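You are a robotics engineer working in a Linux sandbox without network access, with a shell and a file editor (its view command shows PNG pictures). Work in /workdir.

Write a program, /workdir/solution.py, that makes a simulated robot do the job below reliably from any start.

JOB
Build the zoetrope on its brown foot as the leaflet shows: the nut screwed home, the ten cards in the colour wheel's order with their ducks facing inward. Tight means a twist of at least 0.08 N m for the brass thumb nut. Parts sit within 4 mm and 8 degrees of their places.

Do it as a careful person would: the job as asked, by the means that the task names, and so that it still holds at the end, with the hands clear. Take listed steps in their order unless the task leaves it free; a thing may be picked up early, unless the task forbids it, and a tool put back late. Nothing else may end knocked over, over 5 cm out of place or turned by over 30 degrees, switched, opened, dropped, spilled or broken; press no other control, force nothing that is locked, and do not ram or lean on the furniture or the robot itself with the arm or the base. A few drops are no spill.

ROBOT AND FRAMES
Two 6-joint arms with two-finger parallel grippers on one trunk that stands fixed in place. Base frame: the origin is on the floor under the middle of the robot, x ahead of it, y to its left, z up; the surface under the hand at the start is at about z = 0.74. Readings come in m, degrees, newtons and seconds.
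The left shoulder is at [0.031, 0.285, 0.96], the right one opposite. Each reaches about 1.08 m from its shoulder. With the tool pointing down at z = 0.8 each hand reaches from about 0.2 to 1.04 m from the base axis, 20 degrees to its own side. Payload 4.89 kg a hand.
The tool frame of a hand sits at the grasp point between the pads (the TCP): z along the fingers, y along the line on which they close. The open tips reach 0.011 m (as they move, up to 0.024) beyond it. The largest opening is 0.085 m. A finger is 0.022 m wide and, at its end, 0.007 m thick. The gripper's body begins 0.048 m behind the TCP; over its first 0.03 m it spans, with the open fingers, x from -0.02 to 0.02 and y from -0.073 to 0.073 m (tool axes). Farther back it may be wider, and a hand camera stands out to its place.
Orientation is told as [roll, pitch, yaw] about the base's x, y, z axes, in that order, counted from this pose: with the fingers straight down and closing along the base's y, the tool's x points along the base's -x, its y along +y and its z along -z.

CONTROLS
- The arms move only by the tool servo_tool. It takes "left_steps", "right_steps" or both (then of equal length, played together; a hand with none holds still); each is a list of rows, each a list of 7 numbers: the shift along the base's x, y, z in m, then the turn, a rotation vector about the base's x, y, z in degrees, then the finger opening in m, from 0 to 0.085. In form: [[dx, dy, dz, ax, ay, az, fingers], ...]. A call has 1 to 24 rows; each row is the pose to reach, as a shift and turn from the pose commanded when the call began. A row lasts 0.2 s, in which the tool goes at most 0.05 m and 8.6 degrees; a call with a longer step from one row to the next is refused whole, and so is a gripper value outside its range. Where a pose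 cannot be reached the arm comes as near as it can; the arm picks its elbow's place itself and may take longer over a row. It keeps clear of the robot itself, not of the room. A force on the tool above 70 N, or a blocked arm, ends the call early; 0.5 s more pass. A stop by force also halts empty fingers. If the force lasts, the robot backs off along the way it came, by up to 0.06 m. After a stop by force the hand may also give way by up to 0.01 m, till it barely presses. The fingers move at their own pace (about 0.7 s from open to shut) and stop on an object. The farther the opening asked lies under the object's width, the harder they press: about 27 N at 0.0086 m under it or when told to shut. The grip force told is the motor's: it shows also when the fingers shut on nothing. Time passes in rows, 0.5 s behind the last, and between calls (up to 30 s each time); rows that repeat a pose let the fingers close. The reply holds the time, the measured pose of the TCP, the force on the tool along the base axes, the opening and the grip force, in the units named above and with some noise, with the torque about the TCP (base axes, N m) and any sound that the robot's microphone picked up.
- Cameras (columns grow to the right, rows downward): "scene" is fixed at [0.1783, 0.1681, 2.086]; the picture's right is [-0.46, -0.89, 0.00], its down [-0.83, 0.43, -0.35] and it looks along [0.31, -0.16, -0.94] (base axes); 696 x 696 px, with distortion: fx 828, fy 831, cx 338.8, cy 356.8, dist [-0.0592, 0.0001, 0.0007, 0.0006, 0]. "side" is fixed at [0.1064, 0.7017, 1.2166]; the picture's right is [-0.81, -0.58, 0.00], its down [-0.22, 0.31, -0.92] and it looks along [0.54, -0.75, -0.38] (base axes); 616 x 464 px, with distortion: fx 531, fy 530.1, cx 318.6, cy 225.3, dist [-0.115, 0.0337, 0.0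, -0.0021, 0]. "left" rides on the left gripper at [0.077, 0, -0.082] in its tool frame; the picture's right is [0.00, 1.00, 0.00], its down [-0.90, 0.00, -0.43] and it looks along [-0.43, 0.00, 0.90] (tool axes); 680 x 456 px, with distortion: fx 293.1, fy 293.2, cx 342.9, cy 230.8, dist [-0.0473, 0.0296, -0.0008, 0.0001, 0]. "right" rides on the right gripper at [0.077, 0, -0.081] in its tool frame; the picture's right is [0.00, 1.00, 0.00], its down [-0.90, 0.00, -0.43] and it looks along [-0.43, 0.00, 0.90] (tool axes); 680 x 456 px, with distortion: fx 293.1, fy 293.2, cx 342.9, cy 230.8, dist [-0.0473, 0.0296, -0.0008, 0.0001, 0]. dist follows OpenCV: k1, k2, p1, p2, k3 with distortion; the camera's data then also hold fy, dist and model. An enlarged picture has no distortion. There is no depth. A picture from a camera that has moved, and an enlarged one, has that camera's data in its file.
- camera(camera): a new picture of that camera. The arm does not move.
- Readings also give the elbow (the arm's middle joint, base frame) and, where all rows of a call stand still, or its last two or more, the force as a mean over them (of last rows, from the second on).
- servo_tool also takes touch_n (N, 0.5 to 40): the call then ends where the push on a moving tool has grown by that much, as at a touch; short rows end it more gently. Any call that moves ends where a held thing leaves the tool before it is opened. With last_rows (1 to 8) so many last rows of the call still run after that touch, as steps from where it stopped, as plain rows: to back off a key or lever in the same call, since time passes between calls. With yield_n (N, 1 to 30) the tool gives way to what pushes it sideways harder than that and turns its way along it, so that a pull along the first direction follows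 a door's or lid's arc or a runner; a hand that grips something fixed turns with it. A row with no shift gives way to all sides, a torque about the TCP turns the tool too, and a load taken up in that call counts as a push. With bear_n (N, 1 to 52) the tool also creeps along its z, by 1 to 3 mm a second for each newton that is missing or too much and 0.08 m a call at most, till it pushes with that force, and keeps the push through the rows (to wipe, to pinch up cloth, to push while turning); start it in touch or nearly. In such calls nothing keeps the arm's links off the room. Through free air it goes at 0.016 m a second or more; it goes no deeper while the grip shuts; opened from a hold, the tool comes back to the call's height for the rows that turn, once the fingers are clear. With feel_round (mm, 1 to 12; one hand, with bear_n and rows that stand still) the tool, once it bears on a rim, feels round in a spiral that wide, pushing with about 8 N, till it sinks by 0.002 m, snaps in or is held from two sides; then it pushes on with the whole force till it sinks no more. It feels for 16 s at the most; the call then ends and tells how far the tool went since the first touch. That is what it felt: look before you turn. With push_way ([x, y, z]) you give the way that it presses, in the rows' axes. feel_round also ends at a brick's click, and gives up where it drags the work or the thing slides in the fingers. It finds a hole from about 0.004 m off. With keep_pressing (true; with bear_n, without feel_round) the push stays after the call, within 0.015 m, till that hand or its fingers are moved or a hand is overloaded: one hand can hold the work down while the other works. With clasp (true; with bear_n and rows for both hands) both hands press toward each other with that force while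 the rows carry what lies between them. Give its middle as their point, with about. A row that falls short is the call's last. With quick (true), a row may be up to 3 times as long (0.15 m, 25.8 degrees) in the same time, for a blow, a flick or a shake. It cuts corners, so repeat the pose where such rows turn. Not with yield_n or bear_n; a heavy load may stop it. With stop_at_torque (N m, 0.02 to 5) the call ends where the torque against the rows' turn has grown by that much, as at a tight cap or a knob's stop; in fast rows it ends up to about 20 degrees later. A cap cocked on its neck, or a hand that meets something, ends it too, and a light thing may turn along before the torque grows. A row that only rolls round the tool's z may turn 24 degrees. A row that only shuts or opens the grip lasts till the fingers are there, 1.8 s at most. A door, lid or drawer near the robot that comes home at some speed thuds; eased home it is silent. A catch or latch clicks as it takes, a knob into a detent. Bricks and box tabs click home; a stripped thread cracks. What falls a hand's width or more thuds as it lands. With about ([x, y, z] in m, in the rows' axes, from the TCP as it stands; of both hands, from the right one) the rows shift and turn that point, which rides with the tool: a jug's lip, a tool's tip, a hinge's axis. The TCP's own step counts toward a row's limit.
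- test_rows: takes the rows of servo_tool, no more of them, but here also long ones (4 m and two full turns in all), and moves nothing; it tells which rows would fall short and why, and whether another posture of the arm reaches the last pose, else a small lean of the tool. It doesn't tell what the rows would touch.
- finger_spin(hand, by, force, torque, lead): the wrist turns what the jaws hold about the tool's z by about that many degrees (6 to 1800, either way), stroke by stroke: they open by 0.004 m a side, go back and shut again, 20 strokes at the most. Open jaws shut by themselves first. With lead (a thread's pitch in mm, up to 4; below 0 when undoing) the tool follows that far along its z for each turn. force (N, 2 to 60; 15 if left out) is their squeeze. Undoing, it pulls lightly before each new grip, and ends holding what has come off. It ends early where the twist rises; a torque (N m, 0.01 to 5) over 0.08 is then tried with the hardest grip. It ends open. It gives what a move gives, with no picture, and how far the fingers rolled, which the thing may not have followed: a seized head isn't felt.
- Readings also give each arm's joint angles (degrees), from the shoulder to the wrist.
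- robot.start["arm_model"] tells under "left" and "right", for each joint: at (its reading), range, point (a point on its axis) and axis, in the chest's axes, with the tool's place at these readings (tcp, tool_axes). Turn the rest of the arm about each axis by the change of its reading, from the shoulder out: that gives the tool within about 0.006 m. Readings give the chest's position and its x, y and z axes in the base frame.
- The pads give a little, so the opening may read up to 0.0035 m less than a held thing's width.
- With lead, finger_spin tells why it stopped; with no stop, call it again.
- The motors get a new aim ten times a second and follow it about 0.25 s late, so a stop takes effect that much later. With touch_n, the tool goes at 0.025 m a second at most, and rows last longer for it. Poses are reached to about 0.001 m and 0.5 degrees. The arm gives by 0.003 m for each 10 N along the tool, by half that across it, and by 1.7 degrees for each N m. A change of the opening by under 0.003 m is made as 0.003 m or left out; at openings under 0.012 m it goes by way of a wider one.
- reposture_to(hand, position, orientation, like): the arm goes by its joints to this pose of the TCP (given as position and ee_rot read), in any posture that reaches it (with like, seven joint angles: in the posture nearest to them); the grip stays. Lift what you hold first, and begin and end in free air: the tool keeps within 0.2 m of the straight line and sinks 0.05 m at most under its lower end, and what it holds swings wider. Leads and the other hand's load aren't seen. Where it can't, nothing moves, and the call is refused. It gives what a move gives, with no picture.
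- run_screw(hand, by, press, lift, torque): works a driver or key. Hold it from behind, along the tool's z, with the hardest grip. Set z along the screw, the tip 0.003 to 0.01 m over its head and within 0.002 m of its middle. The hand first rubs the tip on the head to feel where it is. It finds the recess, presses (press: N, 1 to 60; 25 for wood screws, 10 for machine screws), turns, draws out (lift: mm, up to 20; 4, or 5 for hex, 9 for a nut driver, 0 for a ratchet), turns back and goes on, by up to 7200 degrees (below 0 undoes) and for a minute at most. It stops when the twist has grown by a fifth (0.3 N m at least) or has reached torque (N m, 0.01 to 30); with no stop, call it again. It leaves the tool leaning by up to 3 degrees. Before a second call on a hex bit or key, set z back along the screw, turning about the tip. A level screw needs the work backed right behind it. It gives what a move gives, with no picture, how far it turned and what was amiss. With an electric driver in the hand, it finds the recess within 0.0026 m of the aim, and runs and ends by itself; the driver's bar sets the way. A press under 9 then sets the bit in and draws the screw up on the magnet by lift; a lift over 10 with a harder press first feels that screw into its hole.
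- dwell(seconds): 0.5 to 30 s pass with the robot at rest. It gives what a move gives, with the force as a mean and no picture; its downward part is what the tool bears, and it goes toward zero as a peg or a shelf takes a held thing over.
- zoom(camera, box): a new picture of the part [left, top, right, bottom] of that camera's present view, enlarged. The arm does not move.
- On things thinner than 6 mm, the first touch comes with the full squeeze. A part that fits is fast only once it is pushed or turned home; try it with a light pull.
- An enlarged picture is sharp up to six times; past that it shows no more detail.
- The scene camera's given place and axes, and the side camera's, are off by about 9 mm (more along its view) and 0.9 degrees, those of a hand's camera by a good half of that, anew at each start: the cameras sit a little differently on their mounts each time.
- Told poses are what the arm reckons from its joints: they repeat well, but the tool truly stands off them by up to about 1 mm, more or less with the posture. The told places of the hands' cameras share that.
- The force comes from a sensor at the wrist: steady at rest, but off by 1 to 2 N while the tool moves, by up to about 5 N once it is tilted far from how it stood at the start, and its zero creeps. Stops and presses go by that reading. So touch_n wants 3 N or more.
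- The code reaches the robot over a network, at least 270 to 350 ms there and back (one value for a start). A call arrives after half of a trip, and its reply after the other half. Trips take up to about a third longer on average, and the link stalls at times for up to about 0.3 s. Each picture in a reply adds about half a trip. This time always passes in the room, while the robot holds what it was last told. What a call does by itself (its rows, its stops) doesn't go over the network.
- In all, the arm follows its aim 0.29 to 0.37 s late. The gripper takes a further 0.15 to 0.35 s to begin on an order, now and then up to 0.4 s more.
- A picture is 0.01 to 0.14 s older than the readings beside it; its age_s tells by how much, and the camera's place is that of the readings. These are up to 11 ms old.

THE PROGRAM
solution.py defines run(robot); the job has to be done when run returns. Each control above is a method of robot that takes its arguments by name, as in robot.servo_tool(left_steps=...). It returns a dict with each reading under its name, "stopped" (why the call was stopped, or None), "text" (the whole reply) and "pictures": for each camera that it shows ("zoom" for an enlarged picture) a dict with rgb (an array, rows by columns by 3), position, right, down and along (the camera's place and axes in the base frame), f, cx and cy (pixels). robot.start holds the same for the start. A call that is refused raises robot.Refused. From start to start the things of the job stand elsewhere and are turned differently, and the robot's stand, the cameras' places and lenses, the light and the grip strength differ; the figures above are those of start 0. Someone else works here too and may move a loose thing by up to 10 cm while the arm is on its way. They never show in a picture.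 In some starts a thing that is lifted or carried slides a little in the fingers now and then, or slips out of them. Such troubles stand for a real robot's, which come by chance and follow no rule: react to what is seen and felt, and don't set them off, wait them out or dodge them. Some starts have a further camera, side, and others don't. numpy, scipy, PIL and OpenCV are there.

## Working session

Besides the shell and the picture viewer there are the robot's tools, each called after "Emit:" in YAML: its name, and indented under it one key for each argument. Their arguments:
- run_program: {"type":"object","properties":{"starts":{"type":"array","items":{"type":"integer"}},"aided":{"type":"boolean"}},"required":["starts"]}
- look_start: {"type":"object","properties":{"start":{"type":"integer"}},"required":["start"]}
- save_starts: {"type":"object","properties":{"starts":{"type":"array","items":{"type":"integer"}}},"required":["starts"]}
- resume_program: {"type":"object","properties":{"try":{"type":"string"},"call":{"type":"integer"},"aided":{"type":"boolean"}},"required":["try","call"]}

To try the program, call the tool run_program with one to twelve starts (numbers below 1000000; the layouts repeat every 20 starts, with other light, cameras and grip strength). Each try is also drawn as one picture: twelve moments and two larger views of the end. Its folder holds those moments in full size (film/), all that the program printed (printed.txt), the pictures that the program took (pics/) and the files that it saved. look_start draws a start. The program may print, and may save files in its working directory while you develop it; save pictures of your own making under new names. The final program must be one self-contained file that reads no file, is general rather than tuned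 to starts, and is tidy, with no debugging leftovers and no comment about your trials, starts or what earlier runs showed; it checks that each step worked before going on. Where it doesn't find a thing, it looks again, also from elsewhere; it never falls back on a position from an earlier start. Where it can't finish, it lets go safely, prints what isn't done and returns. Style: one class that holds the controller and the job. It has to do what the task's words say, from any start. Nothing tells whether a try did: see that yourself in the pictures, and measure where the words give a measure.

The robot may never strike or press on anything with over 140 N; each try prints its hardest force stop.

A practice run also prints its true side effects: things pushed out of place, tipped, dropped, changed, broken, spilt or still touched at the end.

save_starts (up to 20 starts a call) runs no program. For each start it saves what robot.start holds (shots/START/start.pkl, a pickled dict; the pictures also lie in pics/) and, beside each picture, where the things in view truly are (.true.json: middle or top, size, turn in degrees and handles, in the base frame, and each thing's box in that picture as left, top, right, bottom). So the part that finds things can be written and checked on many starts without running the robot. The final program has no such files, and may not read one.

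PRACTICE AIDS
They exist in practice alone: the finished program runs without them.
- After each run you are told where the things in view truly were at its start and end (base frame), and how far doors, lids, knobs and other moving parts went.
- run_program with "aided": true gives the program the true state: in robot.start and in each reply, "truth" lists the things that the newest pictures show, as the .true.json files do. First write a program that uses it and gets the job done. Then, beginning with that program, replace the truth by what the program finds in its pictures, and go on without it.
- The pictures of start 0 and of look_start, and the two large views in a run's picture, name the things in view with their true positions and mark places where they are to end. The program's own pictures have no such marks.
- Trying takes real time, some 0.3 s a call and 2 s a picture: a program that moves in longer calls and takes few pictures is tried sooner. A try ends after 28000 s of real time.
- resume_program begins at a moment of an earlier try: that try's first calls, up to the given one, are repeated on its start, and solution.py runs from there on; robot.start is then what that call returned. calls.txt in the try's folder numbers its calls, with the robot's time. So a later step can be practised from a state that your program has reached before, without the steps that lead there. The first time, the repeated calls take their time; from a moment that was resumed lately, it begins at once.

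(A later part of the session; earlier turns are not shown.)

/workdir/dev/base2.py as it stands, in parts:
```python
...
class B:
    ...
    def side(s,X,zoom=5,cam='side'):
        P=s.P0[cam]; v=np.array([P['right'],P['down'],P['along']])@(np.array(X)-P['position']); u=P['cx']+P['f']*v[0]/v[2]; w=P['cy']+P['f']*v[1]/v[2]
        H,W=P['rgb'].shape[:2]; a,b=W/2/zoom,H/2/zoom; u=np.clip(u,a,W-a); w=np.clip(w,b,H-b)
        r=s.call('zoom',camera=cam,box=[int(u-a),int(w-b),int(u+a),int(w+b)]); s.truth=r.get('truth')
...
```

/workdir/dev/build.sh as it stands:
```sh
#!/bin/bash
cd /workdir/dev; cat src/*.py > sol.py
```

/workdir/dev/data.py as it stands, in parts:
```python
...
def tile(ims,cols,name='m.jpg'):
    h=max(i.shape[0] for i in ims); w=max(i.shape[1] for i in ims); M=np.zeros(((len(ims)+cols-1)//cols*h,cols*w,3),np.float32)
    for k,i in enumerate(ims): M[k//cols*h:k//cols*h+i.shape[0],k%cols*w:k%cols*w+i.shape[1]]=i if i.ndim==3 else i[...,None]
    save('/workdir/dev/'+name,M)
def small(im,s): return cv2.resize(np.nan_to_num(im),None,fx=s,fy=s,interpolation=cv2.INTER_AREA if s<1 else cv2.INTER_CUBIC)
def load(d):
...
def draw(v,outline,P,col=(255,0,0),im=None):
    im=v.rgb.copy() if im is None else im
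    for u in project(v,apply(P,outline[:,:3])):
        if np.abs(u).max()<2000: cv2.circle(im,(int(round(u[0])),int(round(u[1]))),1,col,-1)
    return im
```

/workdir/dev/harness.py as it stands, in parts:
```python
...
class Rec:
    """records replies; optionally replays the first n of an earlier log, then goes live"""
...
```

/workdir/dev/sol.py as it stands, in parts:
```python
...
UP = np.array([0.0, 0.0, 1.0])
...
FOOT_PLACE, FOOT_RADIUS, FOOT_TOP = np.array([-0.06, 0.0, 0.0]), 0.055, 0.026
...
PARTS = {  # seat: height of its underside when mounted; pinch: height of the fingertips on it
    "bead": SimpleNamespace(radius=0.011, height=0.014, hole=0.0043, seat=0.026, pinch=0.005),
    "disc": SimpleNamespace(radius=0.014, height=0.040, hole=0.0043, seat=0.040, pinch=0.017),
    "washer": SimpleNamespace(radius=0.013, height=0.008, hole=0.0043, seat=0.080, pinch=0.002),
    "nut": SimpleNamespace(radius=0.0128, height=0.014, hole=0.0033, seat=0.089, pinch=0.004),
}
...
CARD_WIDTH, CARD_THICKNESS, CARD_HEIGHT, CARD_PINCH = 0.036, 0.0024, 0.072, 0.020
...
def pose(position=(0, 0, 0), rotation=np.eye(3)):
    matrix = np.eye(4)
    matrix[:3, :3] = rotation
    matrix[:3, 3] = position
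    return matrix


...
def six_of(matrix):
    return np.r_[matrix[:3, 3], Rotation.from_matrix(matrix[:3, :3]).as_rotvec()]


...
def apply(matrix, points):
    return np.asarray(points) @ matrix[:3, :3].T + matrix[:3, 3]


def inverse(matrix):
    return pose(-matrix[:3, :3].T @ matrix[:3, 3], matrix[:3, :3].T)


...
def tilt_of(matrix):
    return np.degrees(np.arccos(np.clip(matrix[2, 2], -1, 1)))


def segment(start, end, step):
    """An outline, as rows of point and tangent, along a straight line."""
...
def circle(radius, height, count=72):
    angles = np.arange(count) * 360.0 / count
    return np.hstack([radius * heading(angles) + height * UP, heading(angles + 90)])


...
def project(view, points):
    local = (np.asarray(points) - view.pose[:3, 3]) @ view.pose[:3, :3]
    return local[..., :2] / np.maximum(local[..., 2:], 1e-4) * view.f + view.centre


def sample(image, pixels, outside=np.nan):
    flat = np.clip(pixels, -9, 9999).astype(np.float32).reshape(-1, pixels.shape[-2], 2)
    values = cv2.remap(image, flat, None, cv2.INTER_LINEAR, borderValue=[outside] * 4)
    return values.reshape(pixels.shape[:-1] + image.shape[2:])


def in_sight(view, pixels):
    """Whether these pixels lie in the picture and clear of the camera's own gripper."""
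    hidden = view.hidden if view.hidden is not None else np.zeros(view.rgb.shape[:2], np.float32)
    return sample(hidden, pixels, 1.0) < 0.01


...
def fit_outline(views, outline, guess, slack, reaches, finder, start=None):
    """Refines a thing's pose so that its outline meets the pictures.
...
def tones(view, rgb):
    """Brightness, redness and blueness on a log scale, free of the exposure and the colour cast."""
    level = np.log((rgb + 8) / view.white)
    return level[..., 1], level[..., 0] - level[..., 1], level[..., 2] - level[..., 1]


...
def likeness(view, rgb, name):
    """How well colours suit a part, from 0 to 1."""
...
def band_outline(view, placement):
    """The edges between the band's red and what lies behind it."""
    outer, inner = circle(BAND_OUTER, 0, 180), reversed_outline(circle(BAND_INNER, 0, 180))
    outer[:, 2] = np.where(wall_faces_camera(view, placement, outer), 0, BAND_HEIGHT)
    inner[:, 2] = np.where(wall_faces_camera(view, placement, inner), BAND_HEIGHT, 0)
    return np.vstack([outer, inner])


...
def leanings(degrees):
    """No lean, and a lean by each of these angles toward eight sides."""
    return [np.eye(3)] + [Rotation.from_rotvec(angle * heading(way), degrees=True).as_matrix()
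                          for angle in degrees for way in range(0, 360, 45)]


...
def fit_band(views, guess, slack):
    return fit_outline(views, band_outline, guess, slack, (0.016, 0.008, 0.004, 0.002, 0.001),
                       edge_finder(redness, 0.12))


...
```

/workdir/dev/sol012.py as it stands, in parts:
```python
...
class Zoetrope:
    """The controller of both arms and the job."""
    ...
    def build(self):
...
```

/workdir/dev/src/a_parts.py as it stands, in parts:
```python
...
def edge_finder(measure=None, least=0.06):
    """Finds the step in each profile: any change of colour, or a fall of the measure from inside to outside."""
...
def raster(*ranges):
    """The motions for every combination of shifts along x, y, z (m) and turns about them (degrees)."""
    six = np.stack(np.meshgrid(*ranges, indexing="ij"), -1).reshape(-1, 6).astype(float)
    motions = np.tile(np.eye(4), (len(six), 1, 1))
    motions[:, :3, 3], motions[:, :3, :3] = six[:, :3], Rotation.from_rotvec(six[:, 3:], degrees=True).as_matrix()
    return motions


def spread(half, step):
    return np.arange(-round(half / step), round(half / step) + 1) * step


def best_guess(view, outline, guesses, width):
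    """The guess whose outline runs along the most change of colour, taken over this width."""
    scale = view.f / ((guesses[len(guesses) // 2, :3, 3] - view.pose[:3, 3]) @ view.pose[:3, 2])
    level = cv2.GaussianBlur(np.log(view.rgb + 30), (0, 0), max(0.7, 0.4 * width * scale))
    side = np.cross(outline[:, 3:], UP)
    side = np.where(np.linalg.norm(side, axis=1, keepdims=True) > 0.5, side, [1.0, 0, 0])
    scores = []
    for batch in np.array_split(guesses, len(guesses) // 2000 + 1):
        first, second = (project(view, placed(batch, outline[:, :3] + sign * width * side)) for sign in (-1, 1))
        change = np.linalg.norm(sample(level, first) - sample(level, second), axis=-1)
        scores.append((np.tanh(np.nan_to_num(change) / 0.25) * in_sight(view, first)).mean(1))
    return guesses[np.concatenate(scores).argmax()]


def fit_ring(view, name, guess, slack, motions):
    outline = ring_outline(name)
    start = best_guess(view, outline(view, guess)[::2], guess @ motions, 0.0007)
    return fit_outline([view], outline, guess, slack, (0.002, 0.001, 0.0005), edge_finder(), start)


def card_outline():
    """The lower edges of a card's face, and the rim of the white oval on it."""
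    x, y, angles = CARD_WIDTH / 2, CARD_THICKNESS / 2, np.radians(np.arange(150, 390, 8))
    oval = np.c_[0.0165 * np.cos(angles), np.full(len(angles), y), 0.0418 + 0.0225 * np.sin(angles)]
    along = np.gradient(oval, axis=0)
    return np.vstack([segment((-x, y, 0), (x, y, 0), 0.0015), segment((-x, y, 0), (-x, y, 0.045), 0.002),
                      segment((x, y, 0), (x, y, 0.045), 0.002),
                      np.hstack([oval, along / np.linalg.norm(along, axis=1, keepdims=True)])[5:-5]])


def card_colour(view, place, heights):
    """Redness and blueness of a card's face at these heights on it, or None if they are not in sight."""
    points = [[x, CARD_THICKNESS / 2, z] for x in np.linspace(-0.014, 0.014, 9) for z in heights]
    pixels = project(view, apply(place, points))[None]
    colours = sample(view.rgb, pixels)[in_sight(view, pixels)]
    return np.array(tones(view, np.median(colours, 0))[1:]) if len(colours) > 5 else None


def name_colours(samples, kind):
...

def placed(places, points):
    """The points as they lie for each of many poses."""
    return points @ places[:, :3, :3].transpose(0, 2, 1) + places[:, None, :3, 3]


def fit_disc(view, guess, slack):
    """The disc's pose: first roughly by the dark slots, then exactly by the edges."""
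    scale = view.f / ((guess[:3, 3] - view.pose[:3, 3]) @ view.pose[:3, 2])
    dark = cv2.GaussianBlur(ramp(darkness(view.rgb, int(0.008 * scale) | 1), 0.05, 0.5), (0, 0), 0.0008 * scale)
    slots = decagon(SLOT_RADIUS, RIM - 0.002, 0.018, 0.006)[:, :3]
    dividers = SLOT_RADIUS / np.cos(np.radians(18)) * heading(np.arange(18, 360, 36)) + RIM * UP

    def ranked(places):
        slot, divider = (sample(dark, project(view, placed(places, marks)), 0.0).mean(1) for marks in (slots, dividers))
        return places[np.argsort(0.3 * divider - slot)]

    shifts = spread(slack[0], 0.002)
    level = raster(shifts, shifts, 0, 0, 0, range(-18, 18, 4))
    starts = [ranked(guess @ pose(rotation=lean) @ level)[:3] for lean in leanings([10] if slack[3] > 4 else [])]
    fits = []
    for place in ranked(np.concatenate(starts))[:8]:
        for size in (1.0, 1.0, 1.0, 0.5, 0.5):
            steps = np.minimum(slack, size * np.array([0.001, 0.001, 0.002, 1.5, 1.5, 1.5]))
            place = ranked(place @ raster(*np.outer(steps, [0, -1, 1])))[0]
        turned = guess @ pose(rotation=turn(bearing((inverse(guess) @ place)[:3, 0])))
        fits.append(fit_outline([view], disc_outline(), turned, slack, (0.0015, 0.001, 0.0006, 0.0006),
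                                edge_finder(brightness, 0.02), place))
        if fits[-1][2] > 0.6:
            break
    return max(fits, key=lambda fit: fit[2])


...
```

```bash
cd /workdir/dev; cat data.py; cat > t25.py <<'E'
from data import *
import sol
ims=[]
for f in ['set_231.pkl','set_238.pkl']:
    S=[e for e in pickle.load(open(f,'rb')) if e[0]=='card']
    for e in S[-10:][::1]:
        v=e[3]; ims.append(small(v.rgb[...,::-1].copy(),.45))
print(len(ims)); tile(ims[-20:],5)
E
python t25.py
```

```text
import pickle,glob,sys
from sol import *
from harness import Rec
np.set_printoptions(precision=4,suppress=True,linewidth=170)
def save(n,im): cv2.imwrite(n,np.clip(np.nan_to_num(im),0,255).astype(np.uint8)[...,::-1])
def tile(ims,cols,name='m.jpg'):
    h=max(i.shape[0] for i in ims); w=max(i.shape[1] for i in ims); M=np.zeros(((len(ims)+cols-1)//cols*h,cols*w,3),np.float32)
    for k,i in enumerate(ims): M[k//cols*h:k//cols*h+i.shape[0],k%cols*w:k%cols*w+i.shape[1]]=i if i.ndim==3 else i[...,None]
    save('/workdir/dev/'+name,M)
def small(im,s): return cv2.resize(np.nan_to_num(im),None,fx=s,fy=s,interpolation=cv2.INTER_AREA if s<1 else cv2.INTER_CUBIC)
def load(d):
    L=pickle.load(open(d+'/log.pkl','rb')); out,sv=pickle.load(open(d+'/views.pkl','rb')); V=[]
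    for tag,h,k,P,T,truth in out:
        v=make_view(Rec.unpack(L[k][2])['pictures']['zoom']); v.pose=P; v.tool=T; v.tag=tag; v.hand=h
        C=np.array(truth['zoetrope foot']['centre'])+[0.06,0,0]; C[2]=0.756
        v.truth={n:{**t,'p':np.array(t['centre'])-C} for n,t in truth.items() if 'centre' in t}
        w=[e[2][h+'_grip_width'] for e in L[:k] if h+'_grip_width' in e[2]][-1]
        v.hidden=np.zeros(v.rgb.shape[:2],np.float32)
        for box in finger_boxes(w):
            cv2.fillConvexPoly(v.hidden,cv2.convexHull(np.clip(project(v,apply(v.tool,box_corners(box))),-9999,9999).astype(np.int32)),1.0)
        v.white=V[-1].white if 'zoom' in tag else white_of(v)
        V.append(v)
    return V
RUNS=sorted(glob.glob('/workdir/runs/010_*'))
def draw(v,outline,P,col=(255,0,0),im=None):
    im=v.rgb.copy() if im is None else im
    for u in project(v,apply(P,outline[:,:3])):
        if np.abs(u).max()<2000: cv2.circle(im,(int(round(u[0])),int(round(u[1]))),1,col,-1)
    return im
20
```

View /workdir/dev/m.jpg

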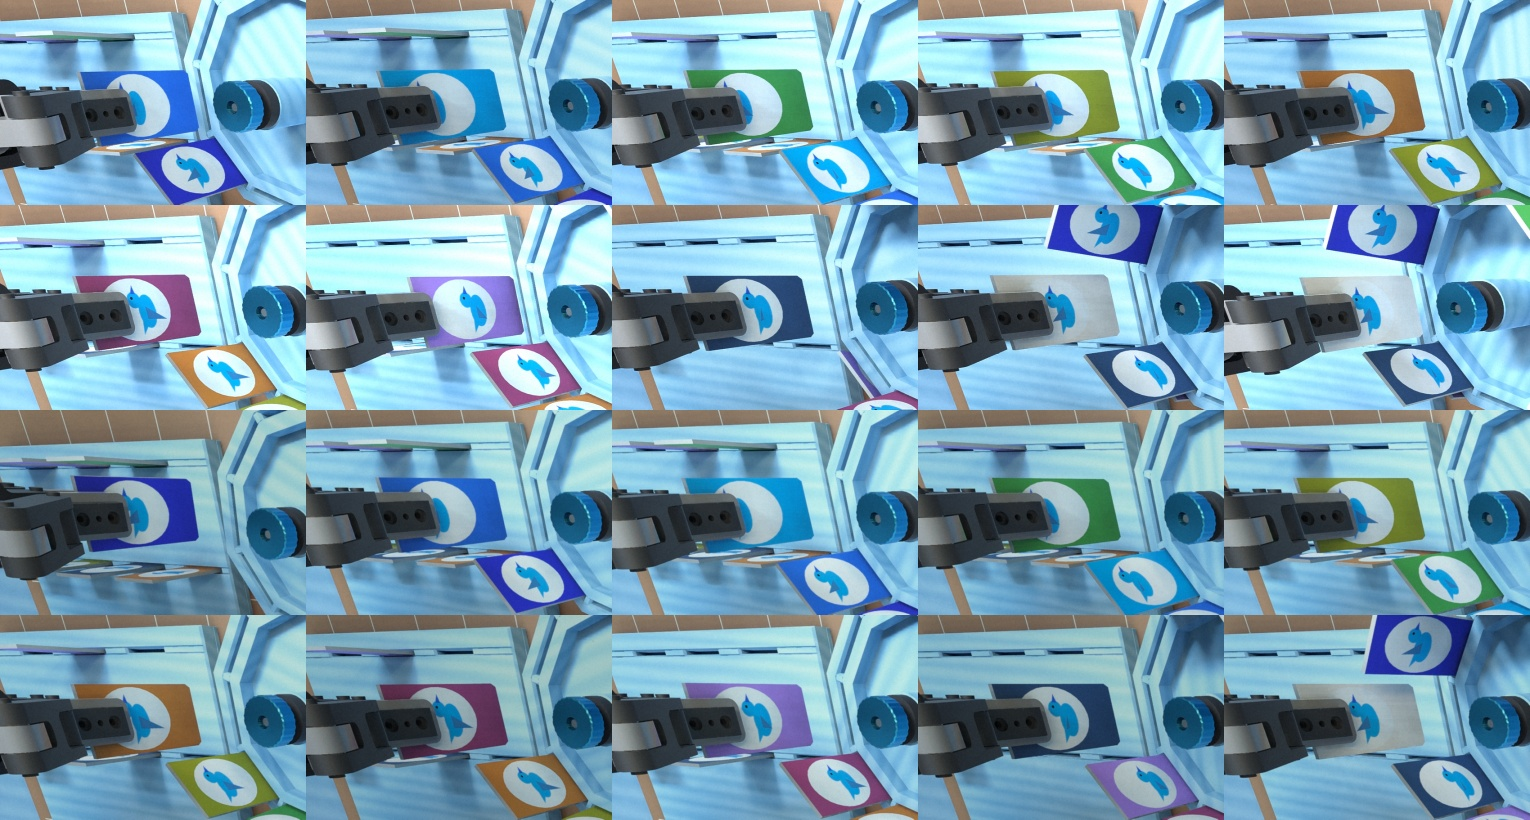

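```bash
cd /workdir/dev; python - <<'E'
import re
p='src/a_parts.py'; s=open(p).read()
a=s.index('def best_guess'); b=s.index('def fit_ring')
s=s[:a]+'''def placed(places, points):
    """The points as they lie for each of many poses."""
    return points @ places[:, :3, :3].transpose(0, 2, 1) + places[:, None, :3, 3]


def best_guess(view, outline, guesses, width, normal=UP, plain=False):
    """The guess whose outline, which lies across this normal, runs along the most change of colour.

    With plain, only those points count that have one and the same colour on their inner side.
    """
    scale = view.f / ((guesses[len(guesses) // 2, :3, 3] - view.pose[:3, 3]) @ view.pose[:3, 2])
    level = cv2.GaussianBlur(np.log(view.rgb + 30), (0, 0), max(0.7, 0.4 * width * scale))
    outward = width * np.cross(outline[:, 3:], normal)
    scores = []
    for batch in np.array_split(guesses, len(guesses) // 2000 + 1):
        pixels = [project(view, placed(batch, outline[:, :3] + side)) for side in (-outward, outward)]
        inside, outside = (sample(level, side) for side in pixels)
        score = np.tanh(np.linalg.norm(inside - outside, axis=-1) / 0.25) * in_sight(view, pixels[0])
        if plain:
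            score *= np.exp(-np.square((inside - np.median(inside, 1, keepdims=True)) / 0.25).sum(-1))
        scores.append(np.nan_to_num(score).mean(1))
    return guesses[np.concatenate(scores).argmax()]


'''+s[b:]
a=s.index('def card_outline'); b=s.index('def card_colour')
s=s[:a]+'''def card_outline():
    """The edges round the coloured part of a card's face: its foot, its sides and the white oval's rim."""
    x, y, angles = CARD_WIDTH / 2, CARD_THICKNESS / 2, np.radians(np.arange(190, 351, 8))
    oval = np.c_[0.0165 * np.cos(angles), np.full(len(angles), y), 0.0418 + 0.0225 * np.sin(angles)]
    along = np.gradient(oval, axis=0)
    return np.vstack([segment((-x, y, 0.003), (-x, y, CARD_HEIGHT), 0.002), segment((x, y, CARD_HEIGHT), (x, y, 0.003), 0.002),
                      segment((x - 0.003, y, 0), (0.003 - x, y, 0), 0.001),
                      np.hstack([oval, along / np.linalg.norm(along, axis=1, keepdims=True)])])


def fit_card(view, guess, motions, slack):
    outline = card_outline()
    start = best_guess(view, outline, guess @ motions, 0.0008, np.array([0, 1.0, 0]), plain=True)
    return fit_outline([view], outline[outline[:, 2] < 0.04], guess, slack, (0.0015, 0.001, 0.0006),
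                       edge_finder(least=0.03), start)


'''+s[b:]
a=s.rindex('def placed'); b=s.index('def fit_disc')
s=s[:a]+s[b:]
open(p,'w').write(s)
E
./build.sh; cat > t24.py <<'E'
from data import *
import time
ims=[];R=[]
for f in sorted(glob.glob('set_*.pkl')):
  for e in pickle.load(open(f,'rb')):
    if e[0]!='card': continue
    v=e[3]; v.rgb=v.rgb.astype(np.float32); v.hidden=v.hidden.astype(np.float32); g=e[1]@e[4]; t0=time.time()
    P,_,s=fit_card(v,g,raster(spread(.008,.001),0,np.arange(-.028,.012,.001),0,spread(12,2),0),[.005,.0002,.02,.2,8,.2])
    c=apply(P,[0,0,.036]); t=min([t for t in e[5] if 'card' in t['name']],key=lambda t:np.linalg.norm(t['p']-c)); err=(c-t['p'])*1000
    ch=six_of(inverse(g)@P)*[1e3,1e3,1e3,57,57,57]; R.append(np.r_[err,ch,s])
    if np.abs(err).max()>1.5 or np.abs(ch[:3]).max()>2.5 or s<.7: print(f,e[2],ch.round(1),err.round(1),round(s,2)); ims.append(small(draw(v,card_outline(),P),.5))
R=np.array(R); print(len(R),np.median(R,0).round(2),R.std(0).round(2),time.time()-t0); tile(ims[-12:],4)
E
python t24.py
```

```text
set_222.pkl 229 [ 4.  -0.  -9.1 -0.  -2.7 -0. ] [-0.1  1.   1. ] 0.71
set_222.pkl 352 [ 0.5 -0.  -2.6  0.1  0.1  0. ] [-0.4  1.   0.6] 0.7
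set_222.pkl 370 [ 0.8 -0.   1.2  0.1 -0.1  0. ] [0.3 1.2 1.2] 0.69
set_222.pkl 386 [ 0.3 -0.   0.7  0.1 -0.1  0. ] [-0.   0.6  0.6] 0.64
set_226.pkl 267 [ 0.8 -0.  -0.   0.1 -0.2 -0. ] [ 0.2 -0.6 -0.3] 0.69
set_226.pkl 333 [-0.1 -0.   0.3  0.  -0.  -0. ] [-0.4 -0.9 -0.5] 0.68
set_228.pkl 262 [-1.8 -0.  -8.6  0.  -0.   0. ] [-0.3 -1.1 -0.9] 0.87
set_231.pkl 396 [  0.4  -0.  -15.5   0.1  -0.3  -0. ] [-0.5 -0.8  0.1] 0.89
set_233.pkl 252 [-0.1 -0.   1.1  0.   0.2  0. ] [-0.4  0.6  0.9] 0.69
set_233.pkl 358 [ 0.2 -0.   1.4  0.1  0.1 -0.1] [-0.7  0.5  1. ] 0.69
set_233.pkl 375 [ 0.7 -0.1  1.3  0.1  0.1 -0. ] [0.2 0.3 1.5] 0.84
set_238.pkl 270 [-1.4 -0.   0.5  0.1  0.2 -0. ] [-0.   0.   0.1] 0.67
104 [-0.14 -0.14  0.05 -0.37 -0.04  0.02  0.06 -0.01 -0.02  0.84] [0.31 0.64 0.62 0.96 0.04 2.05 0.03 0.33 0.03 0.07] 0.1791989803314209
```

```bash
cd /workdir/runs; grep -h "tighten" 012*/dbg.txt | cut -d'|' -f1 | cut -c12-220; for n in bead disc washer nut; do grep -h "on spindle $n" 012*/dbg.txt | sed 's/.*on spindle [a-z]* \[//; s/\].*//' | awk '{printf "%s ",$3}'; echo; done; grep -h " spindle \[" 012_start22[1-3]/dbg.txt | cut -c1-70; grep -A12 "nut" 012_start221/printed.txt | head -30
```

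```text
l tighten [0.   0.07 0.08 0.1  0.11 0.13 0.11 0.14 0.14] 
r tighten [ 0.    0.02 -0.02  0.07  0.1   0.07  0.08  0.11  0.11  0.1   0.08  0.13  0.13  0.23  0.27] 
l tighten [0.   0.01 0.02 0.02 0.01 0.   0.01 0.02 0.01 0.01 0.03 0.01 0.03 0.   0.02 0.   0.02 0.02 0.01 0.02 0.01 0.01 0.02 0.03 0.01 0.04 0.   0.02 0.02 0.01 0.02] 
l tighten [ 0.    0.05  0.06  0.06 -0.03  0.07  0.09  0.09  0.1   0.11  0.12  0.12  0.2   0.33] 
l tighten [0.   0.11 0.11 0.12 0.13 0.17 0.16] 
l tighten [ 0.    0.01  0.01  0.01 -0.01 -0.01  0.03 -0.01 -0.02 -0.01  0.03  0.01  0.    0.   -0.02  0.03  0.04  0.04  0.01  0.01 -0.02  0.02  0.03  0.02  0.03  0.01  0.02  0.04  0.03 -0.01  0.02] 
l tighten [0.   0.04 0.01 0.03 0.05 0.08 0.09 0.06 0.05 0.   0.   0.04 0.06 0.08 0.07 0.1  0.1  0.12 0.14 0.16] 
l tighten [0.   0.09 0.11 0.14 0.13 0.14 0.14] 
l tighten [ 0.    0.07  0.09  0.06  0.03 -0.01  0.03  0.09  0.11  0.1   0.12  0.14  0.14] 
l tighten [0.   0.02 0.04 0.06 0.08 0.1  0.09 0.1  0.14 0.13 0.12 0.16 0.11 0.16 0.24] 
r tighten [0.   0.04 0.07 0.08 0.08 0.09 0.12 0.11 0.12 0.14 0.15] 
r tighten [0.   0.05 0.01 0.06 0.09 0.1  0.13 0.12 0.11 0.12 0.29 0.33] 
r tighten [ 0.    0.    0.    0.01 -0.01  0.    0.02  0.01  0.02  0.01 -0.01 -0.01  0.    0.03 -0.03  0.02  0.02  0.01  0.    0.01  0.01  0.01  0.01 -0.03 -0.01  0.04  0.01  0.03  0.02  0.01  0.02] 
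r tighten [ 0.    0.01 -0.01  0.04  0.05  0.06  0.08  0.04  0.07  0.11  0.12  0.13  0.13  0.14  0.11  0.14  0.13  0.25  0.12  0.23  0.14] 
26.6 27.2 26.4 26.3 26.5 26.2 26.3 26.6 26. 26.3 26.5 26.6 
39.6 39.7 39.6 39.8 40.4 39.7 39.7 39.7 39.9 39.7 39.7 39.6 
79.3 79.1 79.4 79.3 79.3 80.1 79.3 79.5 79.3 79.4 79.2 
94. 89.7 95.2 87.9 95.4 89.4 94.2 88.2 95.7 89.4 94.1 89.6 95.1 89.9 95.8 89.7 95.7 88.6 94.9 88.6 95.1 87.7 
[40 81s] r spindle [-60.23  -0.01 101.  ] share 0.50 | tcp [ 18.6  -6.
[64 128s] l spindle [-60.31   0.06 101.  ] share 0.47 | tcp [  7.7 -39
[89 174s] l spindle [-60.34   0.02 101.  ] share 0.50 | tcp [  7.7 -40
[113 216s] l spindle [-60.31  -0.04 101.  ] share 0.50 | tcp [  7.8 -3
[139 261s] l spindle [-60.15  -0.03 101.  ] share 0.64 | tcp [  8.  -3
[198 438s] l spindle [-59.36   0.03 101.  ] share 0.89 | tcp [-80.4  7
[40 77s] r spindle [-60.17  -0.02 101.  ] share 0.50 | tcp [ 15.6  -4.
[67 132s] l spindle [-60.2    0.08 101.  ] share 0.50 | tcp [  4.8 -37
[91 174s] l spindle [-60.31  -0.01 101.  ] share 0.53 | tcp [  5.1 -37
[117 234s] l spindle [-61.01  -0.64 101.  ] share 0.53 | tcp [  3.6 -3
[143 279s] r spindle [-60.65  -0.83 101.  ] share 0.53 | tcp [  6.7  3
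[212 451s] r spindle [-60.76  -0.8  101.  ] share 0.58 | tcp [-94.   6
[40 76s] r spindle [-60.2   0.  101. ] share 0.53 | tcp [ 18.3   6.4 1
[66 122s] l spindle [-60.33   0.04 101.  ] share 0.47 | tcp [  4.9 -36
[88 160s] l spindle [-60.42   0.03 101.  ] share 0.47 | tcp [  5.6 -36
[114 203s] r spindle [-60.14  -0.04 101.  ] share 0.53 | tcp [ 13.2  2
[139 243s] l spindle [-60.22   0.79 101.  ] share 0.53 | tcp [  4.9 -3
[237 470s] l spindle [-59.96   0.04 101.  ] share 0.64 | tcp [-61.4  7
```

```bash
cd /workdir/dev; cat > dump2.py <<'E'
import sys,io,contextlib,copy,glob,pickle,numpy as np
import sol012 as sol
from harness import *
def pk(v):
    v=copy.copy(v); v.rgb=v.rgb.astype(np.uint8); v.hidden=v.hidden.astype(np.uint8); return v
for d in sys.argv[1:]:
    r=Rec(None,replay=d+'/log.pkl',n=9999); z=sol.Zoetrope(r); out=[]
    F=[t for t in r.start['truth'] if 'picture card' in t['name']]
    C=np.array([np.median([t['centre'][0] for t in F])+.025,np.median([t['centre'][1] for t in F])+.235,.756])
    tr=lambda:[{**t,'p':np.array(t['centre'])-C} for t in r.now if 'centre' in t]
    cu=z.close_up
    def close_up(hand,view,point,half):
        n=cu(hand,view,point,half); f=sys._getframe(1)
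        if f.f_code.co_name=='set_band': out.append(('band',r.k,pk(n),z.axis.copy(),tr()))
        if f.f_code.co_name=='view_spindle': out.append(('spindle',r.k,pk(n),f.f_back.f_locals.get('name'),tr()))
        return n
    z.close_up=close_up
    with contextlib.redirect_stdout(io.StringIO()):
        try: z.build()
        except Exception as e: err=e
        else: err=None
    print(d,r.k,err,len(out),flush=True); pickle.dump(out,open('set2_%s.pkl'%d[-3:],'wb'))
E
(python dump2.py ../runs/012_start22[1-4] ../runs/012_start226 > d1.txt 2>&1 &  python dump2.py ../runs/012_start228 ../runs/012_start230 ../runs/012_start233 ../runs/012_start238 > d2.txt 2>&1; wait); cat d1.txt d2.txt
```

```text
../runs/012_start221 398 None 10
../runs/012_start222 422 None 10
../runs/012_start223 437 None 10
../runs/012_start224 416 None 10
../runs/012_start226 451 None 10
../runs/012_start228 412 None 10
../runs/012_start230 426 None 10
../runs/012_start233 410 None 10
../runs/012_start238 460 None 10
```

```bash
cd /workdir/dev; cat > t26.py <<'E'
from data import *
ims=[]
for f in sorted(glob.glob('set2_*.pkl')):
  S=pickle.load(open(f,'rb'))
  for e in S: e[2].rgb=e[2].rgb.astype(np.float32); e[2].hidden=e[2].hidden.astype(np.float32)
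  B=[e for e in S if e[0]=='band'][-2:]
  for i,e in enumerate(B):
    v=e[2]; ax=e[3]
    if i==0: P,_,s=fit_band([v],pose(ax+.1035*UP),[.004,.004,.006,5,5,1e-3])
    else:
        st=[pose(ax+.055*UP),pose(ax+.117*UP)]+[pose(ax+.095*UP,l) for l in leanings([16])[1:]]
        P,_,s=max((fit_band([v],g,[.004,.004,.01,6,6,1e-3]) for g in st),key=lambda f:f[2])
    t=[t for t in e[4] if 'band' in t['name']][0]
    print(f,i,((apply(P,[0,0,.012]))*1000).round(1),round(tilt_of(P),1),round(s,2),'true',(t['p']*1000).round(),t['tilt'])
    if f[5:8] in('221','224','230','238'): ims.append(small(draw(v,band_outline(v,P),P,(0,255,0)),.55))
  for e in S:
    if e[0]=='spindle' and e[3] in('bead','washer','nut'):
        v=e[2]; p=PARTS[e[3]]; pts=circle((p.hole+p.radius)/2+.001,p.seat+p.height,24)[:,:3]+FOOT_PLACE
        rgb=sample(v.rgb,project(v,pts)[None]); print('    ',e[3],np.round(tones(v,np.median(rgb[0],0)),2),round(float(likeness(v,rgb,e[3]).mean()),2),end='')
  print()
tile(ims,4)
E
python t26.py
```

```text
set2_221.pkl 0 [-59.3   1.6 118.6] 5.5 0.37 true [-59.   0. 121.] 5
set2_221.pkl 1 [-59.8   4.2  65.9] 0.2 0.32 true [-60.   3.  67.] 0
     bead [ 0.48 -0.04  0.05] 1.0     washer [-0.3  0.  -0. ] 0.75     nut [ 0.19  0.24 -1.02] 1.0     nut [ 0.12  0.25 -1.04] 1.0
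set2_222.pkl 0 [-61.5  -0.6 114.4] 0.4 0.33 true [-61.  -2. 115.] 1
set2_222.pkl 1 [-61.8  -0.2  67.6] 1.4 0.29 true [-62.  -1.  67.] 0
     bead [ 0.56 -0.02  0.03] 1.0     washer [-0.2  -0.   -0.01] 0.28     nut [ 0.17  0.23 -1.02] 1.0     nut [-0.05  0.23 -1.04] 1.0
set2_223.pkl 0 [-59.9  -0.1 114.6] 0.7 0.5 true [-60.   0. 115.] 0
set2_223.pkl 1 [-58.9   3.5  66.7] 0.2 0.34 true [-59.   3.  67.] 0
     bead [ 0.36 -0.02  0.05] 1.0     washer [-0.29  0.   -0.01] 0.72     nut [ 0.1   0.22 -1.02] 0.99     nut [ 0.17  0.23 -1.03] 0.99
set2_224.pkl 0 [-58.4   2.9 117.7] 6.6 0.31 true [-60.  -1. 123.] 5
set2_224.pkl 1 [-67.7  -1.9  96.9] 24.9 0.45 true [-67.  -3.  98.] 25
     bead [ 0.46 -0.04  0.05] 1.0     washer [-0.32 -0.   -0.02] 0.84     nut [-0.05  0.25 -1.08] 0.97     nut [ 0.01  0.26 -1.1 ] 0.98
set2_226.pkl 0 [-58.8   1.2 112.4] 0.1 0.27 true [-59.  -1. 115.] 1
set2_226.pkl 1 [-61.1  -1.4  66.6] 1.0 0.33 true [-61.  -2.  67.] 0
     bead [ 0.49 -0.04  0.06] 1.0     washer [-0.23  0.01  0.  ] 0.4     nut [ 0.01  0.23 -1.06] 0.97     nut [ 0.14  0.23 -1.04] 0.94
set2_228.pkl 0 [-58.4   1.5 122.6] 2.3 0.36 true [-59.   0. 126.] 0
set2_228.pkl 1 [-59.6   2.9  66.5] 0.2 0.37 true [-59.   2.  67.] 0
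     bead [ 0.33 -0.04  0.05] 0.98     washer [-0.24  0.01 -0.03] 0.44     nut [ 0.04  0.22 -1.07] 0.87     nut [ 0.18  0.24 -1.06] 0.88
set2_230.pkl 0 [-58.6   3.3 123.4] 2.2 0.34 true [-59.   1. 126.] 1
set2_230.pkl 1 [-54.5  -9.5 102.2] 27.2 0.37 true [-53.  -9. 101.] 29
     bead [ 0.47 -0.02  0.03] 1.0     washer [-0.35  0.01  0.  ] 0.88     nut [ 0.16  0.24 -1.04] 0.97     nut [ 0.13  0.25 -1.06] 1.0
set2_233.pkl 0 [-60.2  -1.2 115.1] 1.3 0.28 true [-60.  -2. 116.] 0
set2_233.pkl 1 [-61.9  -1.6  67.6] 2.9 0.24 true [-62.  -2.  67.] 0
     bead [ 0.47 -0.01  0.03] 0.99     washer [-0.27  0.   -0.01] 0.64     nut [ 0.02  0.25 -1.04] 1.0     nut [-0.23  0.25 -1.05] 1.0
set2_238.pkl 0 [-59.3   1.3 123.5] 1.7 0.42 true [-60.   1. 127.] 0
set2_238.pkl 1 [-57.2  -6.5  98.7] 23.3 0.63 true [-57.  -6.  98.] 23
     bead [ 0.54 -0.07  0.07] 1.0     washer [-0.29  0.02 -0.03] 0.66     nut [ 0.12  0.23 -1.08] 0.88     nut [-0.3   0.24 -1.09] 1.0
```

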